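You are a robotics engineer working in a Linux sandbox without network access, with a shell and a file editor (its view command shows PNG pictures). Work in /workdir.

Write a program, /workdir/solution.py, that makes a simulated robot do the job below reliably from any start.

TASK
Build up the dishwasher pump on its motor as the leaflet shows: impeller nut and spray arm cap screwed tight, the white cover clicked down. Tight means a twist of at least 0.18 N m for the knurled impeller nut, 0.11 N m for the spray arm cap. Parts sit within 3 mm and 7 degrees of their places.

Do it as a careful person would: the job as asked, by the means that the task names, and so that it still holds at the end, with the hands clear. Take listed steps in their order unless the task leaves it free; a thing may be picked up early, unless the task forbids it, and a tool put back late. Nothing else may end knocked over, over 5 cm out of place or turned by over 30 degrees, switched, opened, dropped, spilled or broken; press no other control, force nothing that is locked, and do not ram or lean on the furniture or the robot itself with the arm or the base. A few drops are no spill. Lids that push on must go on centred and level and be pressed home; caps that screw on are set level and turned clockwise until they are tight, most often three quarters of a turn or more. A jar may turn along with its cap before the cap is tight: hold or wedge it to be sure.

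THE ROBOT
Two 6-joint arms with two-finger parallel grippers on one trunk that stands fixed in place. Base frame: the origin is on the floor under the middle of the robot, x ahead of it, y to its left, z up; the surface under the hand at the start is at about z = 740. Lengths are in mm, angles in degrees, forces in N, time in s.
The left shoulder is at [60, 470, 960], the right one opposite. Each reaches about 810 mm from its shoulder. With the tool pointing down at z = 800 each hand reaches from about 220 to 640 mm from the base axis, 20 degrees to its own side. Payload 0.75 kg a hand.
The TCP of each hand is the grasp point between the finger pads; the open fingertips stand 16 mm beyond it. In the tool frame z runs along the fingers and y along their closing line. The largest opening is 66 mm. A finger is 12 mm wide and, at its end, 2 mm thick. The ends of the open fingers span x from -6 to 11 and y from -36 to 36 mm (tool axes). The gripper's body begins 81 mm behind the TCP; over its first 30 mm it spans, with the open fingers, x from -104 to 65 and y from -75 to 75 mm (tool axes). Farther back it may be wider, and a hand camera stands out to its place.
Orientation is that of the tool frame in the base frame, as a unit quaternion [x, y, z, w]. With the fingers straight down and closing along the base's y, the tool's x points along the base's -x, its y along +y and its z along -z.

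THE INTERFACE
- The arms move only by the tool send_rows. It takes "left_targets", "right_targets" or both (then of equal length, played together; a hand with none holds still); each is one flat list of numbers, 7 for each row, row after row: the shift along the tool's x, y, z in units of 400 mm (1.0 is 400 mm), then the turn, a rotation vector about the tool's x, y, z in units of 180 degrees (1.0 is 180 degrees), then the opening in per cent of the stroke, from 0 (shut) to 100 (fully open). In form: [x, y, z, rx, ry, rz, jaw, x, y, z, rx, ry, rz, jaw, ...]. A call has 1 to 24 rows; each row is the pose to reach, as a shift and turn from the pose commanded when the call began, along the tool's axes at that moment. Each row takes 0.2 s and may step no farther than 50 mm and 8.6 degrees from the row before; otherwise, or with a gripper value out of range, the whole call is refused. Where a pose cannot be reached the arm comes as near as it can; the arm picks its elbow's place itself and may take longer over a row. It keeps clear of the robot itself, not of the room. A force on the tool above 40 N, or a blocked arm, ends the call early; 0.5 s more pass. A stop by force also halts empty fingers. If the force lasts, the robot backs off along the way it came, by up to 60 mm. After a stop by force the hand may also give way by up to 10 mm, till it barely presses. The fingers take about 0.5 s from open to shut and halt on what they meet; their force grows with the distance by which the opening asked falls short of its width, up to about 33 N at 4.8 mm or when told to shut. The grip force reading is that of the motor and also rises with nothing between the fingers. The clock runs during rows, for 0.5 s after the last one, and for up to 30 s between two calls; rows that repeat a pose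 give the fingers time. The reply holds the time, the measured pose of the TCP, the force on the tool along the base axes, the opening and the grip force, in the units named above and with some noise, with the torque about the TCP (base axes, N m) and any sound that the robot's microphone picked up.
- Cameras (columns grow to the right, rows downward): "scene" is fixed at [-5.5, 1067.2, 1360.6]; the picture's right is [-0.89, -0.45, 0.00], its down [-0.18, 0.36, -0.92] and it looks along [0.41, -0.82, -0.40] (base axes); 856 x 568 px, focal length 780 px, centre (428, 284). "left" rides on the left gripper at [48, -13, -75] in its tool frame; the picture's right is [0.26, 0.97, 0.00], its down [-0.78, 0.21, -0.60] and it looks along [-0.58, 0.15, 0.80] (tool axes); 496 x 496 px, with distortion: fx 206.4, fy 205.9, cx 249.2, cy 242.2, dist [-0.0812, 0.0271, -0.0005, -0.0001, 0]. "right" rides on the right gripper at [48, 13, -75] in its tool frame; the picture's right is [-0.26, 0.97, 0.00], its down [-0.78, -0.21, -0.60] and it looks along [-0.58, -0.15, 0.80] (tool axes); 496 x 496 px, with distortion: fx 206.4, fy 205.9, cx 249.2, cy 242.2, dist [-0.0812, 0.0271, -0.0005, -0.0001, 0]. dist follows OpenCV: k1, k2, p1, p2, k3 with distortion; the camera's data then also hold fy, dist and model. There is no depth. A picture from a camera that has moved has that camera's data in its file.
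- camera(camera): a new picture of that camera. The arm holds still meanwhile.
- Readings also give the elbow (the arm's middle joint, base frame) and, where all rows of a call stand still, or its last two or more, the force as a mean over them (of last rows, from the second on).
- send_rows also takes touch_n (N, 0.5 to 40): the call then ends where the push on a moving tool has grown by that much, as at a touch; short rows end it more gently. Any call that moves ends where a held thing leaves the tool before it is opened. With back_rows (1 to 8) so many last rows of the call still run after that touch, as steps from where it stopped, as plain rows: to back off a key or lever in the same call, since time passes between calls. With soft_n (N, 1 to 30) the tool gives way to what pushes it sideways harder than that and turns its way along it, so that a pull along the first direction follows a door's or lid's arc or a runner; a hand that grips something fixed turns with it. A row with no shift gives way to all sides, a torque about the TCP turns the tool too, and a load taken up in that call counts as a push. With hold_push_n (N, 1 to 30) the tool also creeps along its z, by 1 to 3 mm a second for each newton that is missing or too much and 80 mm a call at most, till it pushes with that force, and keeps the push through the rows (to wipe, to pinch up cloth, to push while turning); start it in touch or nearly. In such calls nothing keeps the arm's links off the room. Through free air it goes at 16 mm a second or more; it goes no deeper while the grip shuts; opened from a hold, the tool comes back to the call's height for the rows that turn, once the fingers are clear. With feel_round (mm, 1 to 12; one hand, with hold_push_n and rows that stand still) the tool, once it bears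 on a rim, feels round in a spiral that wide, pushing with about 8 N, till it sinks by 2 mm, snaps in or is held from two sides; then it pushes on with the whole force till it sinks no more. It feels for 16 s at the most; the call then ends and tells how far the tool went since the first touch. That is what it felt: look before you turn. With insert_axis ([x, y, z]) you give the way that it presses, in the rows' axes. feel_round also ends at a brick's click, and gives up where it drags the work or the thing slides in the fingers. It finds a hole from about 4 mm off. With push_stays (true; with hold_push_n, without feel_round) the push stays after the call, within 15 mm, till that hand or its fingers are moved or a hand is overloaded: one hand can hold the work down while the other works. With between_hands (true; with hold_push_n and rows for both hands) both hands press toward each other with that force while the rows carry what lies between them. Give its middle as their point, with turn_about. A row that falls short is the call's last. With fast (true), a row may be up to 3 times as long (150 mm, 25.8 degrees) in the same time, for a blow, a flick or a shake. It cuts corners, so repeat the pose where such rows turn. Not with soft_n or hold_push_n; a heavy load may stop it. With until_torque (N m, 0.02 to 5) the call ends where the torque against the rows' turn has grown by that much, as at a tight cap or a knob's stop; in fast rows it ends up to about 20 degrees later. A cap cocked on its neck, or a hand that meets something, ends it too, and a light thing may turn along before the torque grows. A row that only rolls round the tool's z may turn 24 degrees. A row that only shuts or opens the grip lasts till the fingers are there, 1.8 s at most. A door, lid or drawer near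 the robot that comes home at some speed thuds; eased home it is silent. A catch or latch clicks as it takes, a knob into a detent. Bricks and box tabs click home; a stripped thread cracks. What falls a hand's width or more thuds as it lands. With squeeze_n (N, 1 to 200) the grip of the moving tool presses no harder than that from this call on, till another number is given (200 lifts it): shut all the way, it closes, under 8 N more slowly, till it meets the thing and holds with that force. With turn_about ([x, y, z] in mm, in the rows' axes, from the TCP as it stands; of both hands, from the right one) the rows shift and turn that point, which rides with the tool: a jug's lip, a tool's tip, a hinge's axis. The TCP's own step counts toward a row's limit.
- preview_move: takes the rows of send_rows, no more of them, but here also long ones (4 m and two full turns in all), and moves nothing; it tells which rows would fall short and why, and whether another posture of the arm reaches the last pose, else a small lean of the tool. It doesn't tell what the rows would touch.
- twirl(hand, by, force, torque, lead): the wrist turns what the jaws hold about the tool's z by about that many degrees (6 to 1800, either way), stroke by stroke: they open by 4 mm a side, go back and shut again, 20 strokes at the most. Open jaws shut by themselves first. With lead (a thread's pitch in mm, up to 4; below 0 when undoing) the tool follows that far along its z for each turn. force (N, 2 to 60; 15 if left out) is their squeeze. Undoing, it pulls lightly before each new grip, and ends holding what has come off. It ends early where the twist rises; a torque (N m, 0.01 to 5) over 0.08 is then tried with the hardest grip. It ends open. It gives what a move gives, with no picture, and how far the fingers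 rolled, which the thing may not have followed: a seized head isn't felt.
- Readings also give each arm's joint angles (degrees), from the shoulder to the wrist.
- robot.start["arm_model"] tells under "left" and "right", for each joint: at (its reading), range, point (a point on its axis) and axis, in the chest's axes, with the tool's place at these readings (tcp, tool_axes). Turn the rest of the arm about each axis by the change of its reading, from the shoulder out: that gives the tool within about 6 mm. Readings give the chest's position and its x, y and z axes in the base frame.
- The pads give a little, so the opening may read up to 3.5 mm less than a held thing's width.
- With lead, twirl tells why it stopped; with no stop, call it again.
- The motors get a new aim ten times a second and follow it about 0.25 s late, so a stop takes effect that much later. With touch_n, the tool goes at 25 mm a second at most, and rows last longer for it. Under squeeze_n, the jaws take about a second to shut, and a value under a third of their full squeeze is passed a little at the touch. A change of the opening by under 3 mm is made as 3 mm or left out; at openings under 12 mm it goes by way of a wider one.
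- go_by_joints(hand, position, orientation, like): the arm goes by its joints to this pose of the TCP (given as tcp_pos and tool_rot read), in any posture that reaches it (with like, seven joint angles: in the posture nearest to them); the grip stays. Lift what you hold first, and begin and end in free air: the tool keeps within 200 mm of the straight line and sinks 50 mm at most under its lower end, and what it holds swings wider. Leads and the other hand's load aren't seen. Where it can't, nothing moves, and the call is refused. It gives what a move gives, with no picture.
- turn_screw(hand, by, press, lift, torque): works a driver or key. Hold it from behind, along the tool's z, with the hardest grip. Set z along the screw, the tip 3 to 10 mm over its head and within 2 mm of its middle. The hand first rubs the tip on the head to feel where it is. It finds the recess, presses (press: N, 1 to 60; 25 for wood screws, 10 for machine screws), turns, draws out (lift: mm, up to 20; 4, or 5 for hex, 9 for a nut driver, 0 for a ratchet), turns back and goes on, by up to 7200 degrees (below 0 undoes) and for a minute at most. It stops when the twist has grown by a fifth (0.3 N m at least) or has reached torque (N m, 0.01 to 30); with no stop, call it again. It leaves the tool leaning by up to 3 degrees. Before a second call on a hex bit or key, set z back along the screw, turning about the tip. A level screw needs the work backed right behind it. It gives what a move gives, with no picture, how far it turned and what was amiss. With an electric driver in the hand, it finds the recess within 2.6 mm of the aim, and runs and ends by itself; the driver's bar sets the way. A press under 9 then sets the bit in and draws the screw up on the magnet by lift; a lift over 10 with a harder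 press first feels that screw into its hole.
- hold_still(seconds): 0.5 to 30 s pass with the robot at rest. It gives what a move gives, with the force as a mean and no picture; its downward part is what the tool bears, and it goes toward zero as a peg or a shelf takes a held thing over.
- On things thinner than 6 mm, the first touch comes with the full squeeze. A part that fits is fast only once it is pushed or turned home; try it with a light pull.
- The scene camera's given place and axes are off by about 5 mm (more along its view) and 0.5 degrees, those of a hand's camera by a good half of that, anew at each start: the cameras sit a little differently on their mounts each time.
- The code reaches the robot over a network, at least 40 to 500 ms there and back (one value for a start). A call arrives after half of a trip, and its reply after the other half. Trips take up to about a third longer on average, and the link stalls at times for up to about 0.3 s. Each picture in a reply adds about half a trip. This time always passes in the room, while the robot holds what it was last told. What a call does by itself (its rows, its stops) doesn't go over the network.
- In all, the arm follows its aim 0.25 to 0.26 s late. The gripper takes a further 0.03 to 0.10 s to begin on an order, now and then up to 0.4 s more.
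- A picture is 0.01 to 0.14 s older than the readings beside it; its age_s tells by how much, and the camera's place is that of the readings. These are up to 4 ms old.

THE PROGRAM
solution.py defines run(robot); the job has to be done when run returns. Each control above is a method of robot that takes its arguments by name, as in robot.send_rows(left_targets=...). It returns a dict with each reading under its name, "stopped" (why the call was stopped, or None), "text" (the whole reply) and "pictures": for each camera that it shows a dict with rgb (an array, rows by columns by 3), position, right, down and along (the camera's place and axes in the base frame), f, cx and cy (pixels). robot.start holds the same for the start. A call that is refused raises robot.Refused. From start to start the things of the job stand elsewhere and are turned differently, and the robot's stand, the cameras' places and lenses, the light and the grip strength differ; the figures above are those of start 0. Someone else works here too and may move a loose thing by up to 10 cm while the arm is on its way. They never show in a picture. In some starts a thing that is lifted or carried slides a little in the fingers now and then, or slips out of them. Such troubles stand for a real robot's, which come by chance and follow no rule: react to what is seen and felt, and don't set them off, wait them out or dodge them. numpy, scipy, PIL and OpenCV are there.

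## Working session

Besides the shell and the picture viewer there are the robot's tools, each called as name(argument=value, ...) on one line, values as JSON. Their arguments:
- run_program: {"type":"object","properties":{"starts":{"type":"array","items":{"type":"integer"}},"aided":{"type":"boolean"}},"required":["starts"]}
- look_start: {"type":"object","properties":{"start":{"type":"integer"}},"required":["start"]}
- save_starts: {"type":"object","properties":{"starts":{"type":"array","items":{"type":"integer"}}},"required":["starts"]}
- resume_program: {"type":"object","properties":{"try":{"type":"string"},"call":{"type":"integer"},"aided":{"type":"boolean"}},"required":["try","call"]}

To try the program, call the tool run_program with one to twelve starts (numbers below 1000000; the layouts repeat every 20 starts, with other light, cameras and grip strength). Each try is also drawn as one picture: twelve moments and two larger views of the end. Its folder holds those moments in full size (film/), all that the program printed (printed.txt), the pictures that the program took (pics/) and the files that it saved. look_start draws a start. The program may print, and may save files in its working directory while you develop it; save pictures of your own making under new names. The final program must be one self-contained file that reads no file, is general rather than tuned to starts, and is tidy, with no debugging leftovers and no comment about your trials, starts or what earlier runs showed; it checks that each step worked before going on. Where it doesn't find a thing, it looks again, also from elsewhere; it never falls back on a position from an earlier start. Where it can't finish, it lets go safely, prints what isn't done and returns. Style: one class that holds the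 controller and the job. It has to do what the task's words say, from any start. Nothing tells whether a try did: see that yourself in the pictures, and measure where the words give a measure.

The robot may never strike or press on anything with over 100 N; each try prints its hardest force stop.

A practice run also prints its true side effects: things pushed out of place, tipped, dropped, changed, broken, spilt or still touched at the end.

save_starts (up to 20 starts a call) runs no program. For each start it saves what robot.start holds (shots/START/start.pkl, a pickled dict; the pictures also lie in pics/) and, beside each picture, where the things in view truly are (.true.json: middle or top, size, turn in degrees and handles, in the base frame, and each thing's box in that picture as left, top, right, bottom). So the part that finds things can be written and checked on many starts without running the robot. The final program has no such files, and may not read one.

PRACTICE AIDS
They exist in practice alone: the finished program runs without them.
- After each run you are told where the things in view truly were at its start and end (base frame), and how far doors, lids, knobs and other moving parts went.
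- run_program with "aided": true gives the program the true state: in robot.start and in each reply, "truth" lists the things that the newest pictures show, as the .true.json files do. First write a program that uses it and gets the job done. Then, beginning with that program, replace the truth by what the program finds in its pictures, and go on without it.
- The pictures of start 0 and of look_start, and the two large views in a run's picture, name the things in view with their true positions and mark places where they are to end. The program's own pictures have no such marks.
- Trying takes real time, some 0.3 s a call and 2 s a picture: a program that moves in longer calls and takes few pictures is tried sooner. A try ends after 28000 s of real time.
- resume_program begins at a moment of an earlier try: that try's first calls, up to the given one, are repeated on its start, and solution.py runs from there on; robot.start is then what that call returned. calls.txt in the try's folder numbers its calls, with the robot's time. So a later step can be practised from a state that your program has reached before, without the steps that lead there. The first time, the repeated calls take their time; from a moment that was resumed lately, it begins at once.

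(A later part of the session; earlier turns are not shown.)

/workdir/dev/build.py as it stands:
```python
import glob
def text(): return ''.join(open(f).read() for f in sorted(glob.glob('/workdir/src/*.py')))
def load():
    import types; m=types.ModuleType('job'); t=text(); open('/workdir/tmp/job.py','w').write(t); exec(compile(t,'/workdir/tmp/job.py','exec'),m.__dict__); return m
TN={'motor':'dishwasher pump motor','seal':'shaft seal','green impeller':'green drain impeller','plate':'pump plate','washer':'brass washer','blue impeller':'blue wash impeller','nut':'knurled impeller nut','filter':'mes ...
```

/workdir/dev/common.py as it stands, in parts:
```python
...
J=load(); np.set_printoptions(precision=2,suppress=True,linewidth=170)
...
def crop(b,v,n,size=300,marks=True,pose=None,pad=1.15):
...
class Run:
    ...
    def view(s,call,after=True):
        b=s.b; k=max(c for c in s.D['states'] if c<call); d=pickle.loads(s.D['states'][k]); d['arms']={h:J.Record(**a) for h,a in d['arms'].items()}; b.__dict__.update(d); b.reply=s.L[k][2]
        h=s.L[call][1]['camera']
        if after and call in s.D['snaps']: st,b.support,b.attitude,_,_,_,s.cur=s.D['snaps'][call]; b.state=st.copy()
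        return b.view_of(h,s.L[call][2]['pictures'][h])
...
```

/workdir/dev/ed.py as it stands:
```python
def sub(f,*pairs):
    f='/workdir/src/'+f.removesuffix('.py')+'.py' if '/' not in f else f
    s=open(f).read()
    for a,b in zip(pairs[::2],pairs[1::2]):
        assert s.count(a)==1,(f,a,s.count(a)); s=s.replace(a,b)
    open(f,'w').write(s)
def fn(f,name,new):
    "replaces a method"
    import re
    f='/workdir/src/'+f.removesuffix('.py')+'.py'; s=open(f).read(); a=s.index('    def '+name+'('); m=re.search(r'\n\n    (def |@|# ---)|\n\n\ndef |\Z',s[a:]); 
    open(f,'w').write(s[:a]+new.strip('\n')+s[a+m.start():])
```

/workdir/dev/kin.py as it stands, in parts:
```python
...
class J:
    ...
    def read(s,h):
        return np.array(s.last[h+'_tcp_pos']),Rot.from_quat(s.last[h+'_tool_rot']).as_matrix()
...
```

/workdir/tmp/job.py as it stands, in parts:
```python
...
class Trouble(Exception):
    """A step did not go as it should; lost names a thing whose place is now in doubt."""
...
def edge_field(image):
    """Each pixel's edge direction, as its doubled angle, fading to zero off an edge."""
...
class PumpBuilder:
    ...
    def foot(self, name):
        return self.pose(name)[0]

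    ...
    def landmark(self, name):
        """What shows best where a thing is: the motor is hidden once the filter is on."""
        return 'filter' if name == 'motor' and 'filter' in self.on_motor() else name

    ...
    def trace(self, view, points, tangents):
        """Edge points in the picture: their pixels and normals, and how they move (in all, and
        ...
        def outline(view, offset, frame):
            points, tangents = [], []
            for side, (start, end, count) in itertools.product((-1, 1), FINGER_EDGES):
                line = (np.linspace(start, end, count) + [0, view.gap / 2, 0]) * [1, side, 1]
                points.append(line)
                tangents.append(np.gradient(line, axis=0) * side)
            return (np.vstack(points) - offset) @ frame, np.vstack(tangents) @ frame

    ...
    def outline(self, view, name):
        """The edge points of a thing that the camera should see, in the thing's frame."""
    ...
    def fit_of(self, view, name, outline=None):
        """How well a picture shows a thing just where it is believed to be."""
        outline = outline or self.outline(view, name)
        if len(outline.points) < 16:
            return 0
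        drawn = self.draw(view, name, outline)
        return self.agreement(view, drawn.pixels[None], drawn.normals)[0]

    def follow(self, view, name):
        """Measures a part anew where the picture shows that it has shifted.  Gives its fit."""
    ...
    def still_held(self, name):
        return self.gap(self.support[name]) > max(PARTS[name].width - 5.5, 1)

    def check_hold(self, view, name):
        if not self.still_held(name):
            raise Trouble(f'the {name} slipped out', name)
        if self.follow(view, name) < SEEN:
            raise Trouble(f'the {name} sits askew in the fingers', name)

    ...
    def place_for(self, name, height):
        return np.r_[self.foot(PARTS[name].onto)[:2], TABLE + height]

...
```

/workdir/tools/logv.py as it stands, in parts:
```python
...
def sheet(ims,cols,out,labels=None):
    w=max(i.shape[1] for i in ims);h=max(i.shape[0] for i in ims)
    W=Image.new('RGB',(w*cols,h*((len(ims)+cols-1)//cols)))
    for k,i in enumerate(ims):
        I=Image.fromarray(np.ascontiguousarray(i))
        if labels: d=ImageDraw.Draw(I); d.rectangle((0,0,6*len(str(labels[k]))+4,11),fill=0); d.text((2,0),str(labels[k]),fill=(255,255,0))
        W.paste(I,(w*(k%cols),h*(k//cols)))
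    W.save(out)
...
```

run_program(starts=[83,78,67,68,70,72], aided=true)

```text
start 83: the program ran to its end; ended at 895 s after 971 calls; force stops 0; side effects: none; picture: runs/053_start83/film.png
truly, at the start (base frame, mm): dishwasher pump motor middle [474.0, 49.0, 801.0], turned 25.0 degrees; shaft seal middle [310.0, 207.0, 748.0], turned -90.0 degrees; green drain impeller middle [308.0, 295.0, 758.0], turned -109.0 degrees; pump plate middle [340.0, 411.0, 750.0], turned 39.0 degrees; brass washer middle [380.0, 207.0, 748.0], turned -90.0 degrees; blue wash impeller middle [465.0, 237.0, 754.0], turned -90.0 degrees; mesh filter middle [495.0, 387.0, 766.0], turned -90.0 degrees; red bearing ring middle [395.0, -127.0, 748.0], turned -90.0 degrees; red bearing ring middle [421.0, -409.0, 744.0], turned 161.0 degrees; spray arm middle [425.0, -312.0, 753.0], turned 0.0 degrees; knurled impeller nut middle [545.0, 237.0, 750.0], turned -90.0 degrees; pump cover middle [505.0, -167.0, 795.0], turned -90.0 degrees; spray arm cap middle [315.0, -167.0, 757.0], turned -90.0 degrees; spray arm tray middle [425.0, -227.0, 746.0], turned -90.0 degrees; wide pump tray middle [425.0, 322.0, 746.0], turned -90.0 degrees; pump leaflet middle [720.0, 48.0, 873.0], turned -90.0 degrees
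truly, at the end (base frame, mm): dishwasher pump motor middle [343.0, 13.0, 801.0], turned 61.0 degrees; mesh filter middle [342.0, 13.0, 809.0], turned -139.0 degrees; red bearing ring middle [343.0, 12.0, 902.0], turned 133.0 degrees; spray arm middle [343.0, 12.0, 889.0], turned 16.0 degrees; pump cover middle [343.0, 13.0, 865.0], turned -66.0 degrees; spray arm cap middle [343.0, 13.0, 920.0], turned -94.0 degrees; wide pump tray middle [425.0, 322.0, 746.0], turned -90.0 degrees; spray arm tray middle [425.0, -227.0, 746.0], turned -90.0 degrees; ginger tin middle [385.0, -685.0, 778.0], turned -95.0 degrees; nutmeg tin middle [465.0, -685.0, 778.0], turned -84.0 degrees; moving label middle [605.0, -665.0, 815.0], turned -90.0 degrees; swivel spout middle [650.0, 605.0, 792.0], turned -90.0 degrees
298 washer: the washer does not go on
The pump is built up.
calls 972 clock 895.2 cpu 39

start 78: the program ran to its end; ended at 1342 s after 1043 calls; force stops 0; side effects: none; picture: runs/053_start78/film.png
truly, at the start (base frame, mm): dishwasher pump motor middle [433.0, -90.0, 801.0], turned 77.0 degrees; shaft seal middle [360.0, 57.0, 748.0], turned -90.0 degrees; green drain impeller middle [397.0, 126.0, 758.0], turned -40.0 degrees; pump plate middle [382.0, 268.0, 750.0], turned 141.0 degrees; brass washer middle [430.0, 57.0, 748.0], turned -90.0 degrees; blue wash impeller middle [515.0, 87.0, 754.0], turned -90.0 degrees; mesh filter middle [570.0, 260.0, 766.0], turned -73.0 degrees; red bearing ring middle [429.0, -273.0, 748.0], turned -91.0 degrees; red bearing ring middle [419.0, -560.0, 744.0], turned 52.0 degrees; spray arm middle [453.0, -410.0, 753.0], turned -176.0 degrees; knurled impeller nut middle [595.0, 87.0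, 750.0], turned -90.0 degrees; pump cover middle [538.0, -314.0, 795.0], turned -91.0 degrees; spray arm cap middle [348.0, -311.0, 757.0], turned -91.0 degrees; spray arm tray middle [457.0, -373.0, 746.0], turned -91.0 degrees; wide pump tray middle [475.0, 172.0, 746.0], turned -90.0 degrees
truly, at the end (base frame, mm): dishwasher pump motor middle [336.0, -68.0, 801.0], turned 63.0 degrees; pump plate middle [335.0, -68.0, 816.0], turned 108.0 degrees; blue wash impeller middle [336.0, -69.0, 842.0], turned -113.0 degrees; mesh filter middle [335.0, -69.0, 809.0], turned -114.0 degrees; red bearing ring middle [335.0, -68.0, 876.0], turned -129.0 degrees; red bearing ring middle [335.0, -69.0, 902.0], turned 120.0 degrees; spray arm middle [336.0, -69.0, 889.0], turned 128.0 degrees; knurled impeller nut middle [336.0, -68.0, 858.0], turned -151.0 degrees; pump cover middle [336.0, -68.0, 865.0], turned -120.0 degrees; spray arm cap middle [336.0, -68.0, 920.0], turned -132.0 degrees; spray arm tray middle [457.0, -373.0, 746.0], turned -91.0 degrees; wide pump tray middle [475.0, 172.0, 746.0], turned -90.0 degrees; nylon bearing ring middle [605.0, 555.0, 744.0], turned -90.0 degrees
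99 seal: the motor is not where it was
963 cap: the cover came loose
The pump is built up.
calls 1044 clock 1342.0 cpu 37

start 67: the program ran to its end; ended at 1036 s after 871 calls; force stops 0; side effects: none; picture: runs/053_start67/film.png
truly, at the start (base frame, mm): dishwasher pump motor middle [484.0, 35.0, 801.0], turned 83.0 degrees; shaft seal middle [326.0, 173.0, 748.0], turned -89.0 degrees; green drain impeller middle [358.0, 259.0, 758.0], turned -153.0 degrees; pump plate middle [331.0, 392.0, 750.0], turned 12.0 degrees; brass washer middle [396.0, 174.0, 748.0], turned -89.0 degrees; blue wash impeller middle [480.0, 205.0, 754.0], turned -89.0 degrees; mesh filter middle [529.0, 367.0, 766.0], turned 158.0 degrees; red bearing ring middle [391.0, -140.0, 748.0], turned -92.0 degrees; red bearing ring middle [375.0, -231.0, 748.0], turned 49.0 degrees; spray arm middle [416.0, -325.0, 753.0], turned -2.0 degrees; knurled impeller nut middle [560.0, 206.0, 750.0], turned -89.0 degrees; pump cover middle [500.0, -183.0, 795.0], turned -92.0 degrees; spray arm cap middle [310.0, -177.0, 757.0], turned -92.0 degrees; spray arm tray middle [418.0, -240.0, 746.0], turned -92.0 degrees; wide pump tray middle [440.0, 289.0, 746.0], turned -89.0 degrees; pump leaflet middle [720.0, 48.0, 873.0], turned -90.0 degrees
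truly, at the end (base frame, mm): dishwasher pump motor middle [338.0, 20.0, 801.0], turned 102.0 degrees; pump plate middle [338.0, 20.0, 816.0], turned -30.0 degrees; mesh filter middle [338.0, 21.0, 809.0], turned 115.0 degrees; red bearing ring middle [338.0, 20.0, 902.0], turned 73.0 degrees; spray arm middle [338.0, 20.0, 889.0], turned 15.0 degrees; pump cover middle [338.0, 20.0, 865.0], turned -64.0 degrees; spray arm cap middle [338.0, 20.0, 920.0], turned -95.0 degrees; wide pump tray middle [440.0, 289.0, 746.0], turned -89.0 degrees; spray arm tray middle [418.0, -240.0, 746.0], turned -92.0 degrees; ginger tin middle [385.0, -685.0, 778.0], turned -95.0 degrees; nutmeg tin middle [465.0, -685.0, 778.0], turned -84.0 degrees; moving label middle [605.0, -665.0, 815.0], turned -90.0 degrees; swivel spout middle [650.0, 605.0, 792.0], turned -90.0 degrees
38 seal: the motor is not where it was
The pump is built up.
calls 872 clock 1035.9 cpu 34

start 68: the program ran to its end; ended at 1018 s after 861 calls; force stops 0; side effects: none; picture: runs/053_start68/film.png
truly, at the start (base frame, mm): dishwasher pump motor middle [372.0, 12.0, 801.0], turned -97.0 degrees; shaft seal middle [321.0, 179.0, 748.0], turned -91.0 degrees; green drain impeller middle [391.0, 270.0, 758.0], turned -63.0 degrees; pump plate middle [366.0, 398.0, 750.0], turned -50.0 degrees; brass washer middle [391.0, 177.0, 748.0], turned -91.0 degrees; blue wash impeller middle [476.0, 205.0, 754.0], turned -91.0 degrees; mesh filter middle [510.0, 354.0, 766.0], turned -91.0 degrees; red bearing ring middle [373.0, -165.0, 748.0], turned -91.0 degrees; red bearing ring middle [322.0, -278.0, 748.0], turned 25.0 degrees; spray arm middle [399.0, -351.0, 753.0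], turned -1.0 degrees; knurled impeller nut middle [556.0, 203.0, 750.0], turned -91.0 degrees; pump cover middle [482.0, -208.0, 795.0], turned -91.0 degrees; spray arm cap middle [292.0, -204.0, 757.0], turned -91.0 degrees; spray arm tray middle [401.0, -266.0, 746.0], turned -91.0 degrees; wide pump tray middle [439.0, 291.0, 746.0], turned -91.0 degrees; pump leaflet middle [720.0, -2.0, 873.0], turned -90.0 degrees
truly, at the end (base frame, mm): dishwasher pump motor middle [335.0, 13.0, 801.0], turned -83.0 degrees; mesh filter middle [335.0, 13.0, 809.0], turned -133.0 degrees; red bearing ring middle [334.0, 13.0, 902.0], turned -75.0 degrees; spray arm middle [334.0, 13.0, 889.0], turned 15.0 degrees; pump cover middle [335.0, 13.0, 865.0], turned -62.0 degrees; spray arm cap middle [335.0, 13.0, 920.0], turned -94.0 degrees; spray arm tray middle [401.0, -266.0, 746.0], turned -91.0 degrees; wide pump tray middle [439.0, 291.0, 746.0], turned -91.0 degrees; ginger tin middle [385.0, -735.0, 778.0], turned -95.0 degrees; nutmeg tin middle [465.0, -735.0, 778.0], turned -84.0 degrees; swivel spout middle [650.0, 555.0, 792.0], turned -90.0 degrees; nylon bearing ring middle [555.0, 655.0, 744.0], turned -90.0 degrees
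The pump is built up.
calls 862 clock 1017.4 cpu 35

start 70: the program ran to its end; ended at 989 s after 924 calls; force stops 0; side effects: none; picture: runs/053_start70/film.png
truly, at the start (base frame, mm): dishwasher pump motor middle [508.0, -41.0, 801.0], turned -15.0 degrees; shaft seal middle [377.0, 110.0, 748.0], turned -90.0 degrees; green drain impeller middle [420.0, 186.0, 758.0], turned -81.0 degrees; pump plate middle [401.0, 300.0, 750.0], turned -90.0 degrees; brass washer middle [447.0, 110.0, 748.0], turned -90.0 degrees; blue wash impeller middle [532.0, 141.0, 754.0], turned -90.0 degrees; mesh filter middle [558.0, 279.0, 766.0], turned 86.0 degrees; red bearing ring middle [457.0, -220.0, 748.0], turned -91.0 degrees; red bearing ring middle [456.0, -295.0, 748.0], turned -91.0 degrees; spray arm middle [484.0, -405.0, 753.0], turned -1.0 degrees; knurled impeller nut middle [612.0, 141.0, 750.0], turned -90.0 degrees; pump cover middle [566.0, -262.0, 795.0], turned -91.0 degrees; spray arm cap middle [377.0, -258.0, 757.0], turned -91.0 degrees; wide pump tray middle [491.0, 225.0, 746.0], turned -90.0 degrees; spray arm tray middle [485.0, -320.0, 746.0], turned -91.0 degrees
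truly, at the end (base frame, mm): dishwasher pump motor middle [353.0, -24.0, 801.0], turned -20.0 degrees; pump plate middle [353.0, -24.0, 816.0], turned -123.0 degrees; blue wash impeller middle [353.0, -24.0, 842.0], turned -117.0 degrees; mesh filter middle [353.0, -25.0, 809.0], turned 51.0 degrees; red bearing ring middle [353.0, -24.0, 902.0], turned -67.0 degrees; red bearing ring middle [353.0, -25.0, 876.0], turned -57.0 degrees; spray arm middle [353.0, -24.0, 889.0], turned 15.0 degrees; knurled impeller nut middle [353.0, -24.0, 858.0], turned -150.0 degrees; pump cover middle [353.0, -24.0, 865.0], turned -57.0 degrees; spray arm cap middle [353.0, -24.0, 920.0], turned -82.0 degrees; spray arm tray middle [485.0, -320.0, 746.0], turned -91.0 degrees; wide pump tray middle [492.0, 225.0, 746.0], turned -90.0 degrees; nylon bearing ring middle [605.0, 605.0, 744.0], turned -90.0 degrees; ginger tin middle [435.0, -785.0, 778.0], turned -95.0 degrees
144 green impeller: the green impeller is not where it was
The pump is built up.
calls 925 clock 988.9 cpu 36

start 72: the program ran to its end; ended at 306 s after 340 calls; force stops 0; side effects: none; picture: runs/053_start72/film.png
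truly, at the start (base frame, mm): dishwasher pump motor middle [424.0, -51.0, 801.0], turned 142.0 degrees; shaft seal middle [369.0, 115.0, 748.0], turned -89.0 degrees; green drain impeller middle [364.0, 213.0, 758.0], turned -83.0 degrees; pump plate middle [391.0, 305.0, 750.0], turned -89.0 degrees; brass washer middle [439.0, 116.0, 748.0], turned -89.0 degrees; blue wash impeller middle [523.0, 147.0, 754.0], turned -89.0 degrees; mesh filter middle [574.0, 292.0, 766.0], turned 150.0 degrees; red bearing ring middle [461.0, -235.0, 748.0], turned -90.0 degrees; red bearing ring middle [351.0, -333.0, 748.0], turned 12.0 degrees; spray arm middle [499.0, -450.0, 753.0], turned -169.0 degrees; knurled impeller nut middle [603.0, 148.0, 750.0], turned -89.0 degrees; pump cover middle [571.0, -274.0, 795.0], turned -90.0 degrees; spray arm cap middle [381.0, -275.0, 757.0], turned -90.0 degrees; wide pump tray middle [482.0, 232.0, 746.0], turned -89.0 degrees; spray arm tray middle [492.0, -335.0, 746.0], turned -90.0 degrees
truly, at the end (base frame, mm): dishwasher pump motor middle [341.0, -18.0, 801.0], turned 129.0 degrees; shaft seal middle [363.0, 116.0, 748.0], turned -45.0 degrees; green drain impeller middle [364.0, 213.0, 758.0], turned -83.0 degrees; pump plate middle [391.0, 305.0, 750.0], turned -89.0 degrees; brass washer middle [439.0, 116.0, 748.0], turned -89.0 degrees; blue wash impeller middle [523.0, 147.0, 754.0], turned -89.0 degrees; mesh filter middle [574.0, 292.0, 766.0], turned 150.0 degrees; red bearing ring middle [461.0, -235.0, 748.0], turned -90.0 degrees; red bearing ring middle [351.0, -333.0, 748.0], turned 12.0 degrees; spray arm middle [499.0, -450.0, 753.0], turned -169.0 degrees; knurled impeller nut middle [603.0, 148.0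, 750.0], turned -89.0 degrees; pump cover middle [571.0, -274.0, 795.0], turned -90.0 degrees; spray arm cap middle [381.0, -275.0, 757.0], turned -90.0 degrees; spray arm tray middle [492.0, -335.0, 746.0], turned -90.0 degrees; wide pump tray middle [482.0, 231.0, 746.0], turned -89.0 degrees; nylon bearing ring middle [605.0, 605.0, 744.0], turned -90.0 degrees
118 seal: the seal sits askew in the fingers
183 seal: the seal sits askew in the fingers
244 seal: the seal sits askew in the fingers
313 seal: the seal sits askew in the fingers
Giving up: the seal could not be fitted
Not done: seal, green impeller, plate, washer, blue impeller, nut, filter, cover, lower ring, spray arm, upper ring, cap
calls 341 clock 306.1 cpu 19
```

```bash
cd /workdir; cat > dev/part.sh <<'E'
#!/bin/bash
awk -F'[][]' -v a=$2 -v b=$3 '$2>=a && $2<=b' /workdir/runs/$1/trace.txt | sed 's/; the commanded pose is now the measured on.\?//' | cut -c1-${4:-125}
E
chmod +x dev/part.sh; dev/part.sh 053_start72 85 185; export OMP_NUM_THREADS=1; rm -f tmp/s.png; cd dev; python3 - <<'E'
import re
T=open('/workdir/runs/053_start72/trace.txt').read()
print(re.findall(r'\[(\d+)\] TROUBLE',T))
E
```

```text
[85]   28.1 134.8 3.5 t0.0 (27 134 4 t0) .67 m.00 g48.0 Fz1
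[89]    shut 26.0 tool miss [ 0.4 -0.6  0.3] F [-1.5, 1.0, 0.5]
[92]   29.6 133.1 38.1 t0.9 (28 132 39 t1) .60 m.00 g26.0 Fz-2
[98]   1.7 -2.1 141.7 t0.3 (1 -2 143 t1) .41 m.74 g26.0 Fz-1
[100]   0.4 -0.6 132.1 t0.2 (-1 -1 134 t1) .47 m.76 g26.0 Fz0 ->132
[102]   0.8 -1.5 124.9 t0.1 (0 -1 126 t1) .50 m.76 g26.0 Fz0 ->126
[104]   0.2 -0.5 123.8 t0.1 (-1 0 125 t1) .46 m.75 g26.0 Fz-1 ->126
[106]   0.2 -0.6 124.2 t0.1 (-1 0 126 t1) .46 m.76 g26.0 Fz-1 ->121
[108]   0.6 -1.4 122.2 t0.4 (-1 -1 123 t1) .49 m.76 g26.0 Fz2 ->119
[110]   -0.1 -0.7 114.1 t0.3 (-1 0 116 t1) .40 m.74 g26.4 Fz0 ->116
[112]   0.0 -0.7 110.5 t0.1 (-1 0 112 t1) .39 m.72 g26.7 Fz0 ->107
[114]   1.2 -1.3 105.3 t0.2 (0 0 106 t1) .37 m.52 g26.7 Fz2 ->105
[118]   1.5 -1.0 62.1 t0.1 (0 0 64 t1) .25 m.42 g26.7 Fz2 ->62
[118] TROUBLE the seal sits askew in the fingers
[119] put_back seal
[139] search seal
[143]   25.9 134.6 4.6 t0.9 (25 134 4 t0) .62 m.64 g65.7 Fz-1
[143] found 25.9 134.6 4.6 t0.9 (25 134 4 t0)
[143] pick seal 1
[143] close_on left head -49 lean 8
[146]   26.5 134.5 3.8 t0.9 (25 134 4 t0) .73 m.67 g65.7 Fz1
[151]   26.8 134.2 3.3 t0.2 (25 134 4 t0) .69 m.00 g47.7 Fz1
[157]    shut 25.7 tool miss [-0.6 -0.7  0.2] F [0.6, -0.2, 0.5]
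[160]   28.2 132.0 37.1 t0.8 (25 133 39 t1) .60 m.00 g25.7 Fz-2
[166]   -0.1 -0.5 141.8 t0.2 (-1 0 143 t1) .44 m.75 g25.7 Fz-2
[168]   0.7 -1.8 136.5 t0.3 (-1 -1 138 t1) .46 m.76 g25.7 Fz0 ->132
[170]   0.2 -0.7 124.0 t0.2 (-1 0 125 t1) .48 m.75 g25.7 Fz0 ->126
[172]   0.3 -0.8 122.5 t0.2 (-1 0 124 t1) .50 m.76 g25.7 Fz0 ->121
[174]   1.2 -1.4 119.6 t0.3 (0 -1 121 t0) .50 m.77 g25.7 Fz2 ->116
[176]   0.4 -1.2 113.8 t0.1 (-1 -1 115 t0) .40 m.76 g26.0 Fz2 ->114
[178]   1.0 -0.7 107.1 t0.3 (0 0 108 t0) .43 m.75 g26.7 Fz2 ->107
[183]   1.1 -0.9 62.3 t0.2 (0 0 64 t0) .27 m.62 g26.7 Fz1 ->62
[183] TROUBLE the seal sits askew in the fingers
[184] put_back seal
['118', '183', '244', '313']
```

```bash
cd /workdir/dev; export OMP_NUM_THREADS=1; rm -f ../tmp/s.png; python3 - <<'E'
from common import *
R=Run('053_start72'); ims=[]
for c in (110,118,183):
    v=R.view(c); b=R.b; ims+=[crop(b,v,'seal',marks=False,pad=2.2),crop(b,v,'seal',pad=2.2)]
sheet(ims,6,'/workdir/tmp/s.png',list(range(6)))
E
for r in ../runs/04[07]*/ ../runs/05[023]*/; do grep -m1 -E -- '->62$' $r/trace.txt | cut -c1-100; done; ./part.sh 053_start83 235 300 110
```

```text
[129]   0.5 -0.9 62.7 t0.3 (0 0 64 t0) .54 m.60 g26.6 Fz1 ->62
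[120]   0.7 -0.6 63.1 t0.3 (-1 1 65 t0) .32 m.62 g27.0 Fz2 ->62
[116]   0.7 -0.8 62.2 t0.3 (0 0 64 t1) .42 m.60 g26.8 Fz3 ->62
[124]   0.7 -0.4 61.2 t4.6 (0 0 59 t7) .43 m.56 g26.6 Fz2 ->62
[109]   0.5 -0.4 63.9 t0.4 (0 1 65 t0) .37 m.64 g26.5 Fz2 ->62
[117]   0.5 -0.8 63.8 t0.3 (0 1 65 t0) .44 m.63 g26.5 Fz2 ->62
[111]   0.8 -0.8 63.1 t0.4 (0 1 65 t0) .29 m.62 g26.7 Fz2 ->62
[119]   0.3 -0.6 63.1 t0.2 (0 0 64 t0) .42 m.64 g26.7 Fz2 ->62
[118]   1.5 -1.0 62.1 t0.1 (0 0 64 t1) .25 m.42 g26.7 Fz2 ->62
[227]   0.6 -0.9 63.2 t0.4 (0 1 64 t1) .54 m.58 g26.9 Fz2 ->62
[114]   0.4 -0.6 65.5 t0.5 (-1 0 66 t2) .49 m.64 g26.6 Fz4 ->62
[237]    shut 20.7 tool miss [ 0.5 -0.3 -0.2] F [-0.3, 1.0, -0.4]
[240]   37.3 193.2 40.7 t0.4 (37 193 39 t0) .79 m.00 g20.7 Fz-3
[247]   -0.8 -0.6 142.1 t0.2 (-1 -1 140 t0) .74 m.78 g20.7 Fz1
[249]   -0.8 0.9 132.1 t0.1 (-1 1 130 t0) .72 m.82 g20.7 Fz1 ->132
[251]   0.5 -1.2 128.0 t0.5 (0 -1 126 t0) .72 m.84 g20.7 Fz1 ->126
[253]   0.5 -1.2 127.6 t0.5 (0 -1 126 t0) .72 m.84 g20.7 Fz0 ->126
[255]   0.5 -1.2 127.5 t0.5 (0 -1 126 t0) .71 m.83 g20.7 Fz-0 ->126
[257]   -0.6 0.9 119.7 t0.0 (-1 1 118 t0) .74 m.79 g20.7 Fz2 ->121
[259]   -0.2 0.2 115.2 t0.1 (-1 0 114 t0) .71 m.77 g20.7 Fz-0 ->116
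[261]   0.1 -0.2 111.0 t6.2 (0 0 106 t7) .72 m.76 g20.7 Fz9 ->107 SHIFT[-0.5  0.7  0.6]0.44>0.73
[264]   -1.5 0.9 130.8 t0.0 (-2 0 128 t1) .74 m.75 g20.7 Fz-0 ->132
[266]   0.1 -0.2 126.4 t0.2 (0 -1 124 t1) .75 m.77 g20.7 Fz0 ->126
[268]   -0.5 0.8 119.8 t0.2 (-1 1 118 t1) .78 m.77 g20.7 Fz0 ->121
[270]   0.3 -0.7 115.8 t0.3 (0 -1 114 t0) .78 m.73 g20.7 Fz-0 ->116
[272]   0.3 -0.5 111.6 t5.7 (0 -1 109 t5) .76 m.75 g20.7 Fz11 ->107 SHIFT[-0.3  0.4  0.2]0.46>0.75
[275]   -1.8 0.1 131.8 t3.5 (-2 0 129 t3) .67 m.77 g20.7 Fz-2 ->132 SHIFT[-0.2  0.3  0.4]0.48>0.67
[277]   -1.0 0.8 126.2 t0.2 (-1 0 125 t0) .70 m.74 g20.7 Fz-0 ->126
[279]   0.6 -1.0 126.4 t0.4 (0 -1 125 t1) .70 m.73 g20.7 Fz0 ->126
[281]   -0.1 0.8 126.0 t0.3 (0 0 125 t0) .70 m.74 g20.7 Fz-0 ->126
[283]   -1.2 1.1 119.2 t0.0 (-1 1 118 t0) .66 m.72 g20.7 Fz2 ->121
[285]   0.5 1.0 115.4 t0.2 (1 1 114 t0) .69 m.71 g20.7 Fz1 ->116
[287]   0.6 -0.3 112.2 t2.5 (1 -1 110 t2) .67 m.70 g20.7 Fz9 ->107 SHIFT[-0.2  0.4  0.3]0.49>0.67
[290]   -1.7 0.4 131.6 t0.2 (-2 0 130 t1) .74 m.68 g20.7 Fz-1 ->132
[292]   -0.6 0.0 126.1 t0.2 (-1 -1 124 t0) .74 m.72 g20.7 Fz-0 ->126
[294]   -0.4 1.0 119.7 t0.1 (0 0 118 t1) .66 m.70 g20.7 Fz1 ->121
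[296]   -1.0 -0.1 115.8 t0.2 (-1 -1 114 t0) .71 m.71 g20.7 Fz-0 ->116
[298]   0.2 -1.0 111.9 t2.5 (0 -1 110 t1) .64 m.67 g20.7 Fz10 ->107 SHIFT[ 0.  -0.  -0.1]0.49>0.63
[298] TROUBLE the washer does not go on
[299] put_back washer
```

View /workdir/tmp/s.png

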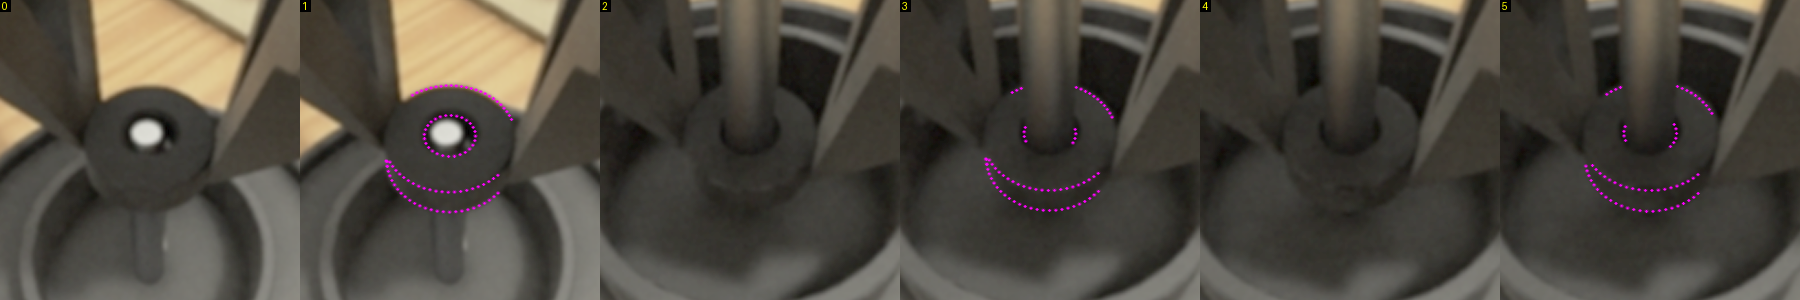

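```bash
cd /workdir/dev; export OMP_NUM_THREADS=1; cat > t20.py <<'E'
from common import *
import collections
G=collections.defaultdict(list)
def variants(im): return [J.edge_field(im),J.edge_field(2*np.sqrt(128*(im+4))),J.edge_field(128*np.log(im+10))]
for run in sys.argv[1:]:
    R=Run(run); M=collections.defaultdict(lambda:np.ones(3)); 
    for c in sorted(R.D['snaps']):
        cur=R.D['snaps'][c][6]
        if cur not in('seal','cap','nut','cover','filter','spray arm'): continue
        v=R.view(c); b=R.b; F=variants(v.image)
        for n in {cur,b.landmark('motor')}:
            if n not in b.support: continue
            o=b.outline(v,n)
            if len(o.points)<16 or o.share<.25: continue
            f=[]
            for v.field in F: f.append(b.fit_of(v,n,o))
            if f[0]>.15: G[n].append(f)
for n,f in G.items(): f=np.array(f); print(n,len(f),'min',f.min(0),'5%',np.percentile(f,5,0),'median',np.median(f,0))
E
python3 t20.py 053_start72 053_start70 052_start66 053_start83 052_start62
```

```text
seal 97 min [0.25 0.28 0.27] 5% [0.35 0.38 0.37] median [0.49 0.51 0.49]
motor 175 min [0.42 0.43 0.42] 5% [0.58 0.58 0.53] median [0.76 0.75 0.72]
nut 99 min [0.47 0.46 0.44] 5% [0.53 0.52 0.49] median [0.61 0.61 0.59]
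filter 164 min [0.3  0.29 0.27] 5% [0.53 0.55 0.53] median [0.76 0.76 0.73]
cover 48 min [0.34 0.31 0.28] 5% [0.49 0.46 0.41] median [0.54 0.54 0.51]
spray arm 48 min [0.39 0.39 0.39] 5% [0.45 0.45 0.45] median [0.58 0.58 0.57]
cap 71 min [0.46 0.47 0.46] 5% [0.49 0.51 0.5 ] median [0.68 0.69 0.67]
```

```bash
cd /workdir/dev && python3 - <<'E'
from ed import *
fn('e_job','check_hold','''    def check_hold(self, view, name):
        """Makes sure that a part is still held; it has to be seen unless the shaft or tower guides it."""
        if not self.still_held(name):
            raise Trouble(f'the {name} slipped out', name)
        off = self.foot(name) - self.place_for(name, PARTS[name].mouth)
        guided = np.hypot(*off[:2]) < 4 and off[2] < -5
        if self.follow(view, name) < SEEN and not guided:
            raise Trouble(f'the {name} sits askew in the fingers', name)
''')
E
cd ..
```

```text
(no output)
```

run_program(starts=[72,74,75,76,77,79,81,73], aided=true)

```text
start 72: the program ran to its end; ended at 978 s after 1009 calls; force stops 0; side effects: none; picture: runs/054_start72/film.png
truly, at the start (base frame, mm): dishwasher pump motor middle [424.0, -51.0, 801.0], turned 142.0 degrees; shaft seal middle [369.0, 115.0, 748.0], turned -89.0 degrees; green drain impeller middle [364.0, 213.0, 758.0], turned -83.0 degrees; pump plate middle [391.0, 305.0, 750.0], turned -89.0 degrees; brass washer middle [439.0, 116.0, 748.0], turned -89.0 degrees; blue wash impeller middle [523.0, 147.0, 754.0], turned -89.0 degrees; mesh filter middle [574.0, 292.0, 766.0], turned 150.0 degrees; red bearing ring middle [461.0, -235.0, 748.0], turned -90.0 degrees; red bearing ring middle [351.0, -333.0, 748.0], turned 12.0 degrees; spray arm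 middle [499.0, -450.0, 753.0], turned -169.0 degrees; knurled impeller nut middle [603.0, 148.0, 750.0], turned -89.0 degrees; pump cover middle [571.0, -274.0, 795.0], turned -90.0 degrees; spray arm cap middle [381.0, -275.0, 757.0], turned -90.0 degrees; wide pump tray middle [482.0, 232.0, 746.0], turned -89.0 degrees; spray arm tray middle [492.0, -335.0, 746.0], turned -90.0 degrees
truly, at the end (base frame, mm): dishwasher pump motor middle [338.0, -15.0, 801.0], turned 130.0 degrees; pump plate middle [338.0, -16.0, 816.0], turned -123.0 degrees; blue wash impeller middle [338.0, -15.0, 842.0], turned -117.0 degrees; mesh filter middle [338.0, -16.0, 809.0], turned 111.0 degrees; red bearing ring middle [338.0, -16.0, 876.0], turned -62.0 degrees; red bearing ring middle [338.0, -16.0, 902.0], turned 64.0 degrees; spray arm middle [338.0, -15.0, 889.0], turned -164.0 degrees; knurled impeller nut middle [338.0, -15.0, 858.0], turned -134.0 degrees; pump cover middle [338.0, -15.0, 865.0], turned -52.0 degrees; spray arm cap middle [338.0, -15.0, 920.0], turned -96.0 degrees; spray arm tray middle [491.0, -335.0, 746.0], turned -90.0 degrees; wide pump tray middle [483.0, 231.0, 746.0], turned -89.0 degrees; nylon bearing ring middle [605.0, 605.0, 744.0], turned -90.0 degrees
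211 green impeller: the green impeller does not go on
The pump is built up.
calls 1010 clock 977.8 cpu 44

start 74: the program ran to its end; ended at 979 s after 969 calls; force stops 0; side effects: none; picture: runs/054_start74/film.png
truly, at the start (base frame, mm): dishwasher pump motor middle [544.0, 40.0, 801.0], turned 69.0 degrees; shaft seal middle [371.0, 220.0, 748.0], turned -89.0 degrees; green drain impeller middle [380.0, 300.0, 758.0], turned -89.0 degrees; pump plate middle [394.0, 411.0, 750.0], turned -89.0 degrees; brass washer middle [441.0, 221.0, 748.0], turned -89.0 degrees; blue wash impeller middle [525.0, 252.0, 754.0], turned -89.0 degrees; mesh filter middle [550.0, 371.0, 766.0], turned 93.0 degrees; red bearing ring middle [420.0, -149.0, 748.0], turned -88.0 degrees; red bearing ring middle [426.0, -262.0, 748.0], turned 119.0 degrees; spray arm middle [443.0, -361.0, 753.0], turned 169.0 degrees; knurled impeller nut middle [605.0, 253.0, 750.0], turned -89.0 degrees; pump cover middle [531.0, -185.0, 795.0], turned -88.0 degrees; spray arm cap middle [342.0, -191.0, 757.0], turned -88.0 degrees; wide pump tray middle [484.0, 337.0, 746.0], turned -89.0 degrees; spray arm tray middle [453.0, -248.0, 746.0], turned -88.0 degrees
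truly, at the end (base frame, mm): dishwasher pump motor middle [349.0, 25.0, 801.0], turned 87.0 degrees; mesh filter middle [349.0, 25.0, 809.0], turned 50.0 degrees; red bearing ring middle [349.0, 26.0, 902.0], turned -152.0 degrees; spray arm middle [348.0, 25.0, 889.0], turned 107.0 degrees; pump cover middle [349.0, 25.0, 865.0], turned -149.0 degrees; spray arm cap middle [349.0, 25.0, 920.0], turned -178.0 degrees; wide pump tray middle [485.0, 337.0, 746.0], turned -89.0 degrees; spray arm tray middle [452.0, -248.0, 746.0], turned -88.0 degrees; ginger tin middle [435.0, -685.0, 778.0], turned -95.0 degrees; nutmeg tin middle [515.0, -685.0, 778.0], turned -84.0 degrees
729 upper ring: the upper ring is not where it was
883 cap: the cover came loose
The pump is built up.
calls 970 clock 979.4 cpu 38

start 75: the program ran to its end; ended at 1033 s after 865 calls; force stops 0; side effects: none; picture: runs/054_start75/film.png
truly, at the start (base frame, mm): dishwasher pump motor middle [496.0, 43.0, 801.0], turned -87.0 degrees; shaft seal middle [298.0, 192.0, 748.0], turned -90.0 degrees; green drain impeller middle [310.0, 288.0, 758.0], turned 21.0 degrees; pump plate middle [334.0, 408.0, 750.0], turned -117.0 degrees; brass washer middle [368.0, 192.0, 748.0], turned -90.0 degrees; blue wash impeller middle [453.0, 221.0, 754.0], turned -90.0 degrees; mesh filter middle [484.0, 371.0, 766.0], turned -90.0 degrees; red bearing ring middle [366.0, -127.0, 748.0], turned -88.0 degrees; red bearing ring middle [327.0, -237.0, 748.0], turned -120.0 degrees; spray arm middle [404.0, -311.0, 753.0], turned 2.0 degrees; knurled impeller nut middle [533.0, 220.0, 750.0], turned -90.0 degrees; pump cover middle [478.0, -163.0, 795.0], turned -88.0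 degrees; spray arm cap middle [288.0, -171.0, 757.0], turned -88.0 degrees; spray arm tray middle [400.0, -226.0, 746.0], turned -88.0 degrees; wide pump tray middle [414.0, 306.0, 746.0], turned -90.0 degrees; pump leaflet middle [705.0, 93.0, 873.0], turned -90.0 degrees
truly, at the end (base frame, mm): dishwasher pump motor middle [333.0, 24.0, 801.0], turned -65.0 degrees; mesh filter middle [332.0, 24.0, 809.0], turned -135.0 degrees; red bearing ring middle [333.0, 24.0, 876.0], turned -70.0 degrees; red bearing ring middle [333.0, 24.0, 902.0], turned -101.0 degrees; spray arm middle [333.0, 24.0, 889.0], turned 15.0 degrees; pump cover middle [333.0, 24.0, 865.0], turned -63.0 degrees; spray arm cap middle [333.0, 24.0, 920.0], turned -93.0 degrees; wide pump tray middle [414.0, 306.0, 746.0], turned -90.0 degrees; spray arm tray middle [400.0, -226.0, 746.0], turned -88.0 degrees; ginger tin middle [385.0, -685.0, 778.0], turned -95.0 degrees; nutmeg tin middle [465.0, -685.0, 778.0], turned -84.0 degrees; moving label middle [605.0, -665.0, 815.0], turned -90.0 degrees; swivel spout middle [650.0, 605.0, 792.0], turned -90.0 degrees
The pump is built up.
calls 866 clock 1032.8 cpu 36

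start 76: the program ran to its end; ended at 858 s after 888 calls; force stops 0; side effects: none; picture: runs/054_start76/film.png
truly, at the start (base frame, mm): dishwasher pump motor middle [459.0, 42.0, 801.0], turned 72.0 degrees; shaft seal middle [360.0, 207.0, 748.0], turned -90.0 degrees; green drain impeller middle [416.0, 283.0, 758.0], turned 28.0 degrees; pump plate middle [368.0, 400.0, 750.0], turned 180.0 degrees; brass washer middle [430.0, 207.0, 748.0], turned -90.0 degrees; blue wash impeller middle [515.0, 237.0, 754.0], turned -90.0 degrees; mesh filter middle [545.0, 387.0, 766.0], turned -90.0 degrees; red bearing ring middle [442.0, -130.0, 748.0], turned -91.0 degrees; red bearing ring middle [414.0, -249.0, 748.0], turned -75.0 degrees; spray arm middle [469.0, -315.0, 753.0], turned -1.0 degrees; knurled impeller nut middle [595.0, 237.0, 750.0], turned -90.0 degrees; pump cover middle [551.0, -171.0, 795.0], turned -91.0 degrees; spray arm cap middle [361.0, -168.0, 757.0], turned -91.0 degrees; wide pump tray middle [475.0, 322.0, 746.0], turned -90.0 degrees; spray arm tray middle [470.0, -230.0, 746.0], turned -91.0 degrees; pump leaflet middle [767.0, 34.0, 873.0], turned -90.0 degrees
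truly, at the end (base frame, mm): dishwasher pump motor middle [340.0, 22.0, 801.0], turned 105.0 degrees; mesh filter middle [341.0, 22.0, 809.0], turned -138.0 degrees; red bearing ring middle [341.0, 22.0, 902.0], turned -95.0 degrees; spray arm middle [340.0, 22.0, 889.0], turned 15.0 degrees; pump cover middle [340.0, 22.0, 865.0], turned -62.0 degrees; spray arm cap middle [340.0, 22.0, 920.0], turned -90.0 degrees; wide pump tray middle [475.0, 322.0, 746.0], turned -90.0 degrees; spray arm tray middle [470.0, -230.0, 746.0], turned -91.0 degrees; ginger tin middle [435.0, -685.0, 778.0], turned -95.0 degrees; nutmeg tin middle [515.0, -685.0, 778.0], turned -84.0 degrees
The pump is built up.
calls 889 clock 857.7 cpu 37

start 77: the program ran to its end; ended at 1004 s after 858 calls; force stops 0; side effects: none; picture: runs/054_start77/film.png
truly, at the start (base frame, mm): dishwasher pump motor middle [473.0, 7.0, 801.0], turned -93.0 degrees; shaft seal middle [317.0, 149.0, 748.0], turned -89.0 degrees; green drain impeller middle [355.0, 219.0, 758.0], turned -44.0 degrees; pump plate middle [367.0, 376.0, 750.0], turned 88.0 degrees; brass washer middle [387.0, 150.0, 748.0], turned -89.0 degrees; blue wash impeller middle [471.0, 182.0, 754.0], turned -89.0 degrees; mesh filter middle [498.0, 333.0, 766.0], turned -89.0 degrees; red bearing ring middle [374.0, -181.0, 748.0], turned -86.0 degrees; red bearing ring middle [399.0, -246.0, 748.0], turned 34.0 degrees; spray arm middle [429.0, -386.0, 753.0], turned 169.0 degrees; knurled impeller nut middle [551.0, 184.0, 750.0], turned -89.0 degrees; pump cover middle [486.0, -213.0, 795.0], turned -86.0 degrees; spray arm cap middle [297.0, -226.0, 757.0], turned -86.0 degrees; wide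 pump tray middle [429.0, 266.0, 746.0], turned -89.0 degrees; spray arm tray middle [411.0, -279.0, 746.0], turned -86.0 degrees; pump leaflet middle [713.0, -18.0, 873.0], turned -89.0 degrees
truly, at the end (base frame, mm): dishwasher pump motor middle [345.0, 22.0, 801.0], turned -49.0 degrees; pump plate middle [345.0, 23.0, 816.0], turned 48.0 degrees; mesh filter middle [346.0, 22.0, 809.0], turned -126.0 degrees; red bearing ring middle [345.0, 22.0, 902.0], turned 53.0 degrees; spray arm middle [345.0, 22.0, 889.0], turned -165.0 degrees; pump cover middle [345.0, 22.0, 865.0], turned -57.0 degrees; spray arm cap middle [345.0, 22.0, 920.0], turned -88.0 degrees; spray arm tray middle [411.0, -279.0, 746.0], turned -86.0 degrees; wide pump tray middle [429.0, 267.0, 746.0], turned -89.0 degrees; ginger tin middle [385.0, -735.0, 778.0], turned -95.0 degrees; nutmeg tin middle [465.0, -735.0, 778.0], turned -84.0 degrees; swivel spout middle [650.0, 555.0, 792.0], turned -90.0 degrees; nylon bearing ring middle [555.0, 655.0, 744.0], turned -90.0 degrees; spout rest middle [653.0, 555.0, 763.0], turned -90.0 degrees
The pump is built up.
calls 859 clock 1003.4 cpu 36

start 79: the program ran to its end; ended at 482 s after 552 calls; force stops 0; side effects: none; picture: runs/054_start79/film.png
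truly, at the start (base frame, mm): dishwasher pump motor middle [450.0, 45.0, 801.0], turned 89.0 degrees; shaft seal middle [360.0, 207.0, 748.0], turned -90.0 degrees; green drain impeller middle [345.0, 282.0, 758.0], turned -5.0 degrees; pump plate middle [364.0, 397.0, 750.0], turned 134.0 degrees; brass washer middle [430.0, 207.0, 748.0], turned -90.0 degrees; blue wash impeller middle [515.0, 237.0, 754.0], turned -90.0 degrees; mesh filter middle [529.0, 402.0, 766.0], turned 87.0 degrees; red bearing ring middle [440.0, -126.0, 748.0], turned -88.0 degrees; red bearing ring middle [348.0, -228.0, 748.0], turned -103.0 degrees; spray arm middle [476.0, -309.0, 753.0], turned 2.0 degrees; knurled impeller nut middle [595.0, 237.0, 750.0], turned -90.0 degrees; pump cover middle [551.0, -162.0, 795.0], turned -88.0 degrees; spray arm cap middle [361.0, -168.0, 757.0], turned -88.0 degrees; spray arm tray middle [473.0, -224.0, 746.0], turned -88.0 degrees; wide pump tray middle [475.0, 322.0, 746.0], turned -90.0 degrees
truly, at the end (base frame, mm): dishwasher pump motor middle [346.0, 19.0, 801.0], turned 116.0 degrees; green drain impeller middle [346.0, 19.0, 810.0], turned -29.0 degrees; pump plate middle [345.0, 20.0, 816.0], turned 90.0 degrees; brass washer middle [446.0, 196.0, 748.0], turned -55.0 degrees; mesh filter middle [530.0, 401.0, 766.0], turned 88.0 degrees; red bearing ring middle [440.0, -126.0, 748.0], turned -88.0 degrees; red bearing ring middle [348.0, -228.0, 748.0], turned -103.0 degrees; spray arm middle [476.0, -309.0, 753.0], turned 2.0 degrees; knurled impeller nut middle [597.0, 236.0, 750.0], turned -90.0 degrees; pump cover middle [551.0, -162.0, 795.0], turned -88.0 degrees; spray arm cap middle [361.0, -168.0, 757.0],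 turned -88.0 degrees; wide pump tray middle [477.0, 321.0, 746.0], turned -90.0 degrees; spray arm tray middle [473.0, -224.0, 746.0], turned -88.0 degrees; ginger tin middle [435.0, -685.0, 778.0], turned -95.0 degrees; nutmeg tin middle [515.0, -685.0, 778.0], turned -84.0 degrees
276 washer: the washer does not go on
352 washer: the washer does not go on
433 washer: the washer does not go on
526 washer: the washer does not go on
Giving up: the washer could not be fitted
Not done: washer, blue impeller, nut, filter, cover, lower ring, spray arm, upper ring, cap
calls 553 clock 481.6 cpu 31

start 81: the program ran to its end; ended at 1249 s after 1000 calls; force stops 0; side effects: none; picture: runs/054_start81/film.png
truly, at the start (base frame, mm): dishwasher pump motor middle [593.0, 70.0, 801.0], turned -84.0 degrees; shaft seal middle [410.0, 207.0, 748.0], turned -90.0 degrees; green drain impeller middle [420.0, 287.0, 758.0], turned -90.0 degrees; pump plate middle [447.0, 389.0, 750.0], turned -70.0 degrees; brass washer middle [480.0, 207.0, 748.0], turned -90.0 degrees; blue wash impeller middle [565.0, 237.0, 754.0], turned -90.0 degrees; mesh filter middle [595.0, 387.0, 766.0], turned -90.0 degrees; red bearing ring middle [503.0, -133.0, 748.0], turned -97.0 degrees; red bearing ring middle [409.0, -240.0, 748.0], turned 59.0 degrees; spray arm middle [511.0, -321.0, 753.0], turned -7.0 degrees; knurled impeller nut middle [645.0, 237.0, 750.0], turned -90.0 degrees; pump cover middle [607.0, -186.0, 795.0], turned -97.0 degrees; spray arm cap middle [419.0, -164.0, 757.0], turned -97.0 degrees; spray arm tray middle [521.0, -236.0, 746.0], turned -97.0 degrees; wide pump tray middle [525.0, 322.0, 746.0], turned -90.0 degrees
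truly, at the end (base frame, mm): dishwasher pump motor middle [387.0, 54.0, 801.0], turned -37.0 degrees; pump plate middle [387.0, 54.0, 816.0], turned -107.0 degrees; mesh filter middle [387.0, 54.0, 809.0], turned -135.0 degrees; red bearing ring middle [387.0, 54.0, 902.0], turned 84.0 degrees; spray arm middle [387.0, 54.0, 889.0], turned 15.0 degrees; pump cover middle [387.0, 54.0, 865.0], turned -66.0 degrees; spray arm cap middle [387.0, 54.0, 920.0], turned -79.0 degrees; wide pump tray middle [526.0, 322.0, 746.0], turned -90.0 degrees; spray arm tray middle [521.0, -236.0, 746.0], turned -97.0 degrees; ginger tin middle [485.0, -685.0, 778.0], turned -95.0 degrees; nutmeg tin middle [565.0, -685.0, 778.0], turned -84.0 degrees
325 washer: the washer does not go on
The pump is built up.
calls 1001 clock 1249.0 cpu 39

start 73: the program ran to its end; ended at 962 s after 925 calls; force stops 0; side effects: none; picture: runs/054_start73/film.png
truly, at the start (base frame, mm): dishwasher pump motor middle [527.0, -56.0, 801.0], turned -124.0 degrees; shaft seal middle [419.0, 127.0, 748.0], turned -91.0 degrees; green drain impeller middle [431.0, 206.0, 758.0], turned -91.0 degrees; pump plate middle [438.0, 341.0, 750.0], turned -102.0 degrees; brass washer middle [489.0, 125.0, 748.0], turned -91.0 degrees; blue wash impeller middle [575.0, 153.0, 754.0], turned -91.0 degrees; mesh filter middle [608.0, 302.0, 766.0], turned -91.0 degrees; red bearing ring middle [495.0, -227.0, 748.0], turned -90.0 degrees; red bearing ring middle [448.0, -342.0, 748.0], turned -168.0 degrees; spray arm middle [525.0, -412.0, 753.0], turned 0.0 degrees; knurled impeller nut middle [655.0, 151.0, 750.0], turned -91.0 degrees; pump cover middle [605.0, -267.0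, 795.0], turned -90.0 degrees; spray arm cap middle [415.0, -267.0, 757.0], turned -90.0 degrees; spray arm tray middle [525.0, -327.0, 746.0], turned -90.0 degrees; wide pump tray middle [537.0, 239.0, 746.0], turned -91.0 degrees
truly, at the end (base frame, mm): dishwasher pump motor middle [393.0, -48.0, 801.0], turned -133.0 degrees; pump plate middle [393.0, -48.0, 816.0], turned -144.0 degrees; blue wash impeller middle [393.0, -47.0, 842.0], turned -120.0 degrees; mesh filter middle [394.0, -47.0, 809.0], turned -129.0 degrees; red bearing ring middle [393.0, -48.0, 876.0], turned -172.0 degrees; red bearing ring middle [393.0, -48.0, 902.0], turned 121.0 degrees; spray arm middle [393.0, -48.0, 889.0], turned -89.0 degrees; knurled impeller nut middle [393.0, -48.0, 858.0], turned -143.0 degrees; pump cover middle [393.0, -48.0, 865.0], turned -164.0 degrees; spray arm cap middle [393.0, -48.0, 920.0], turned -174.0 degrees; spray arm tray middle [525.0, -327.0, 746.0], turned -90.0 degrees; wide pump tray middle [536.0, 239.0, 746.0], turned -91.0 degrees
850 cap: the cover came loose
The pump is built up.
calls 926 clock 962.4 cpu 36
```

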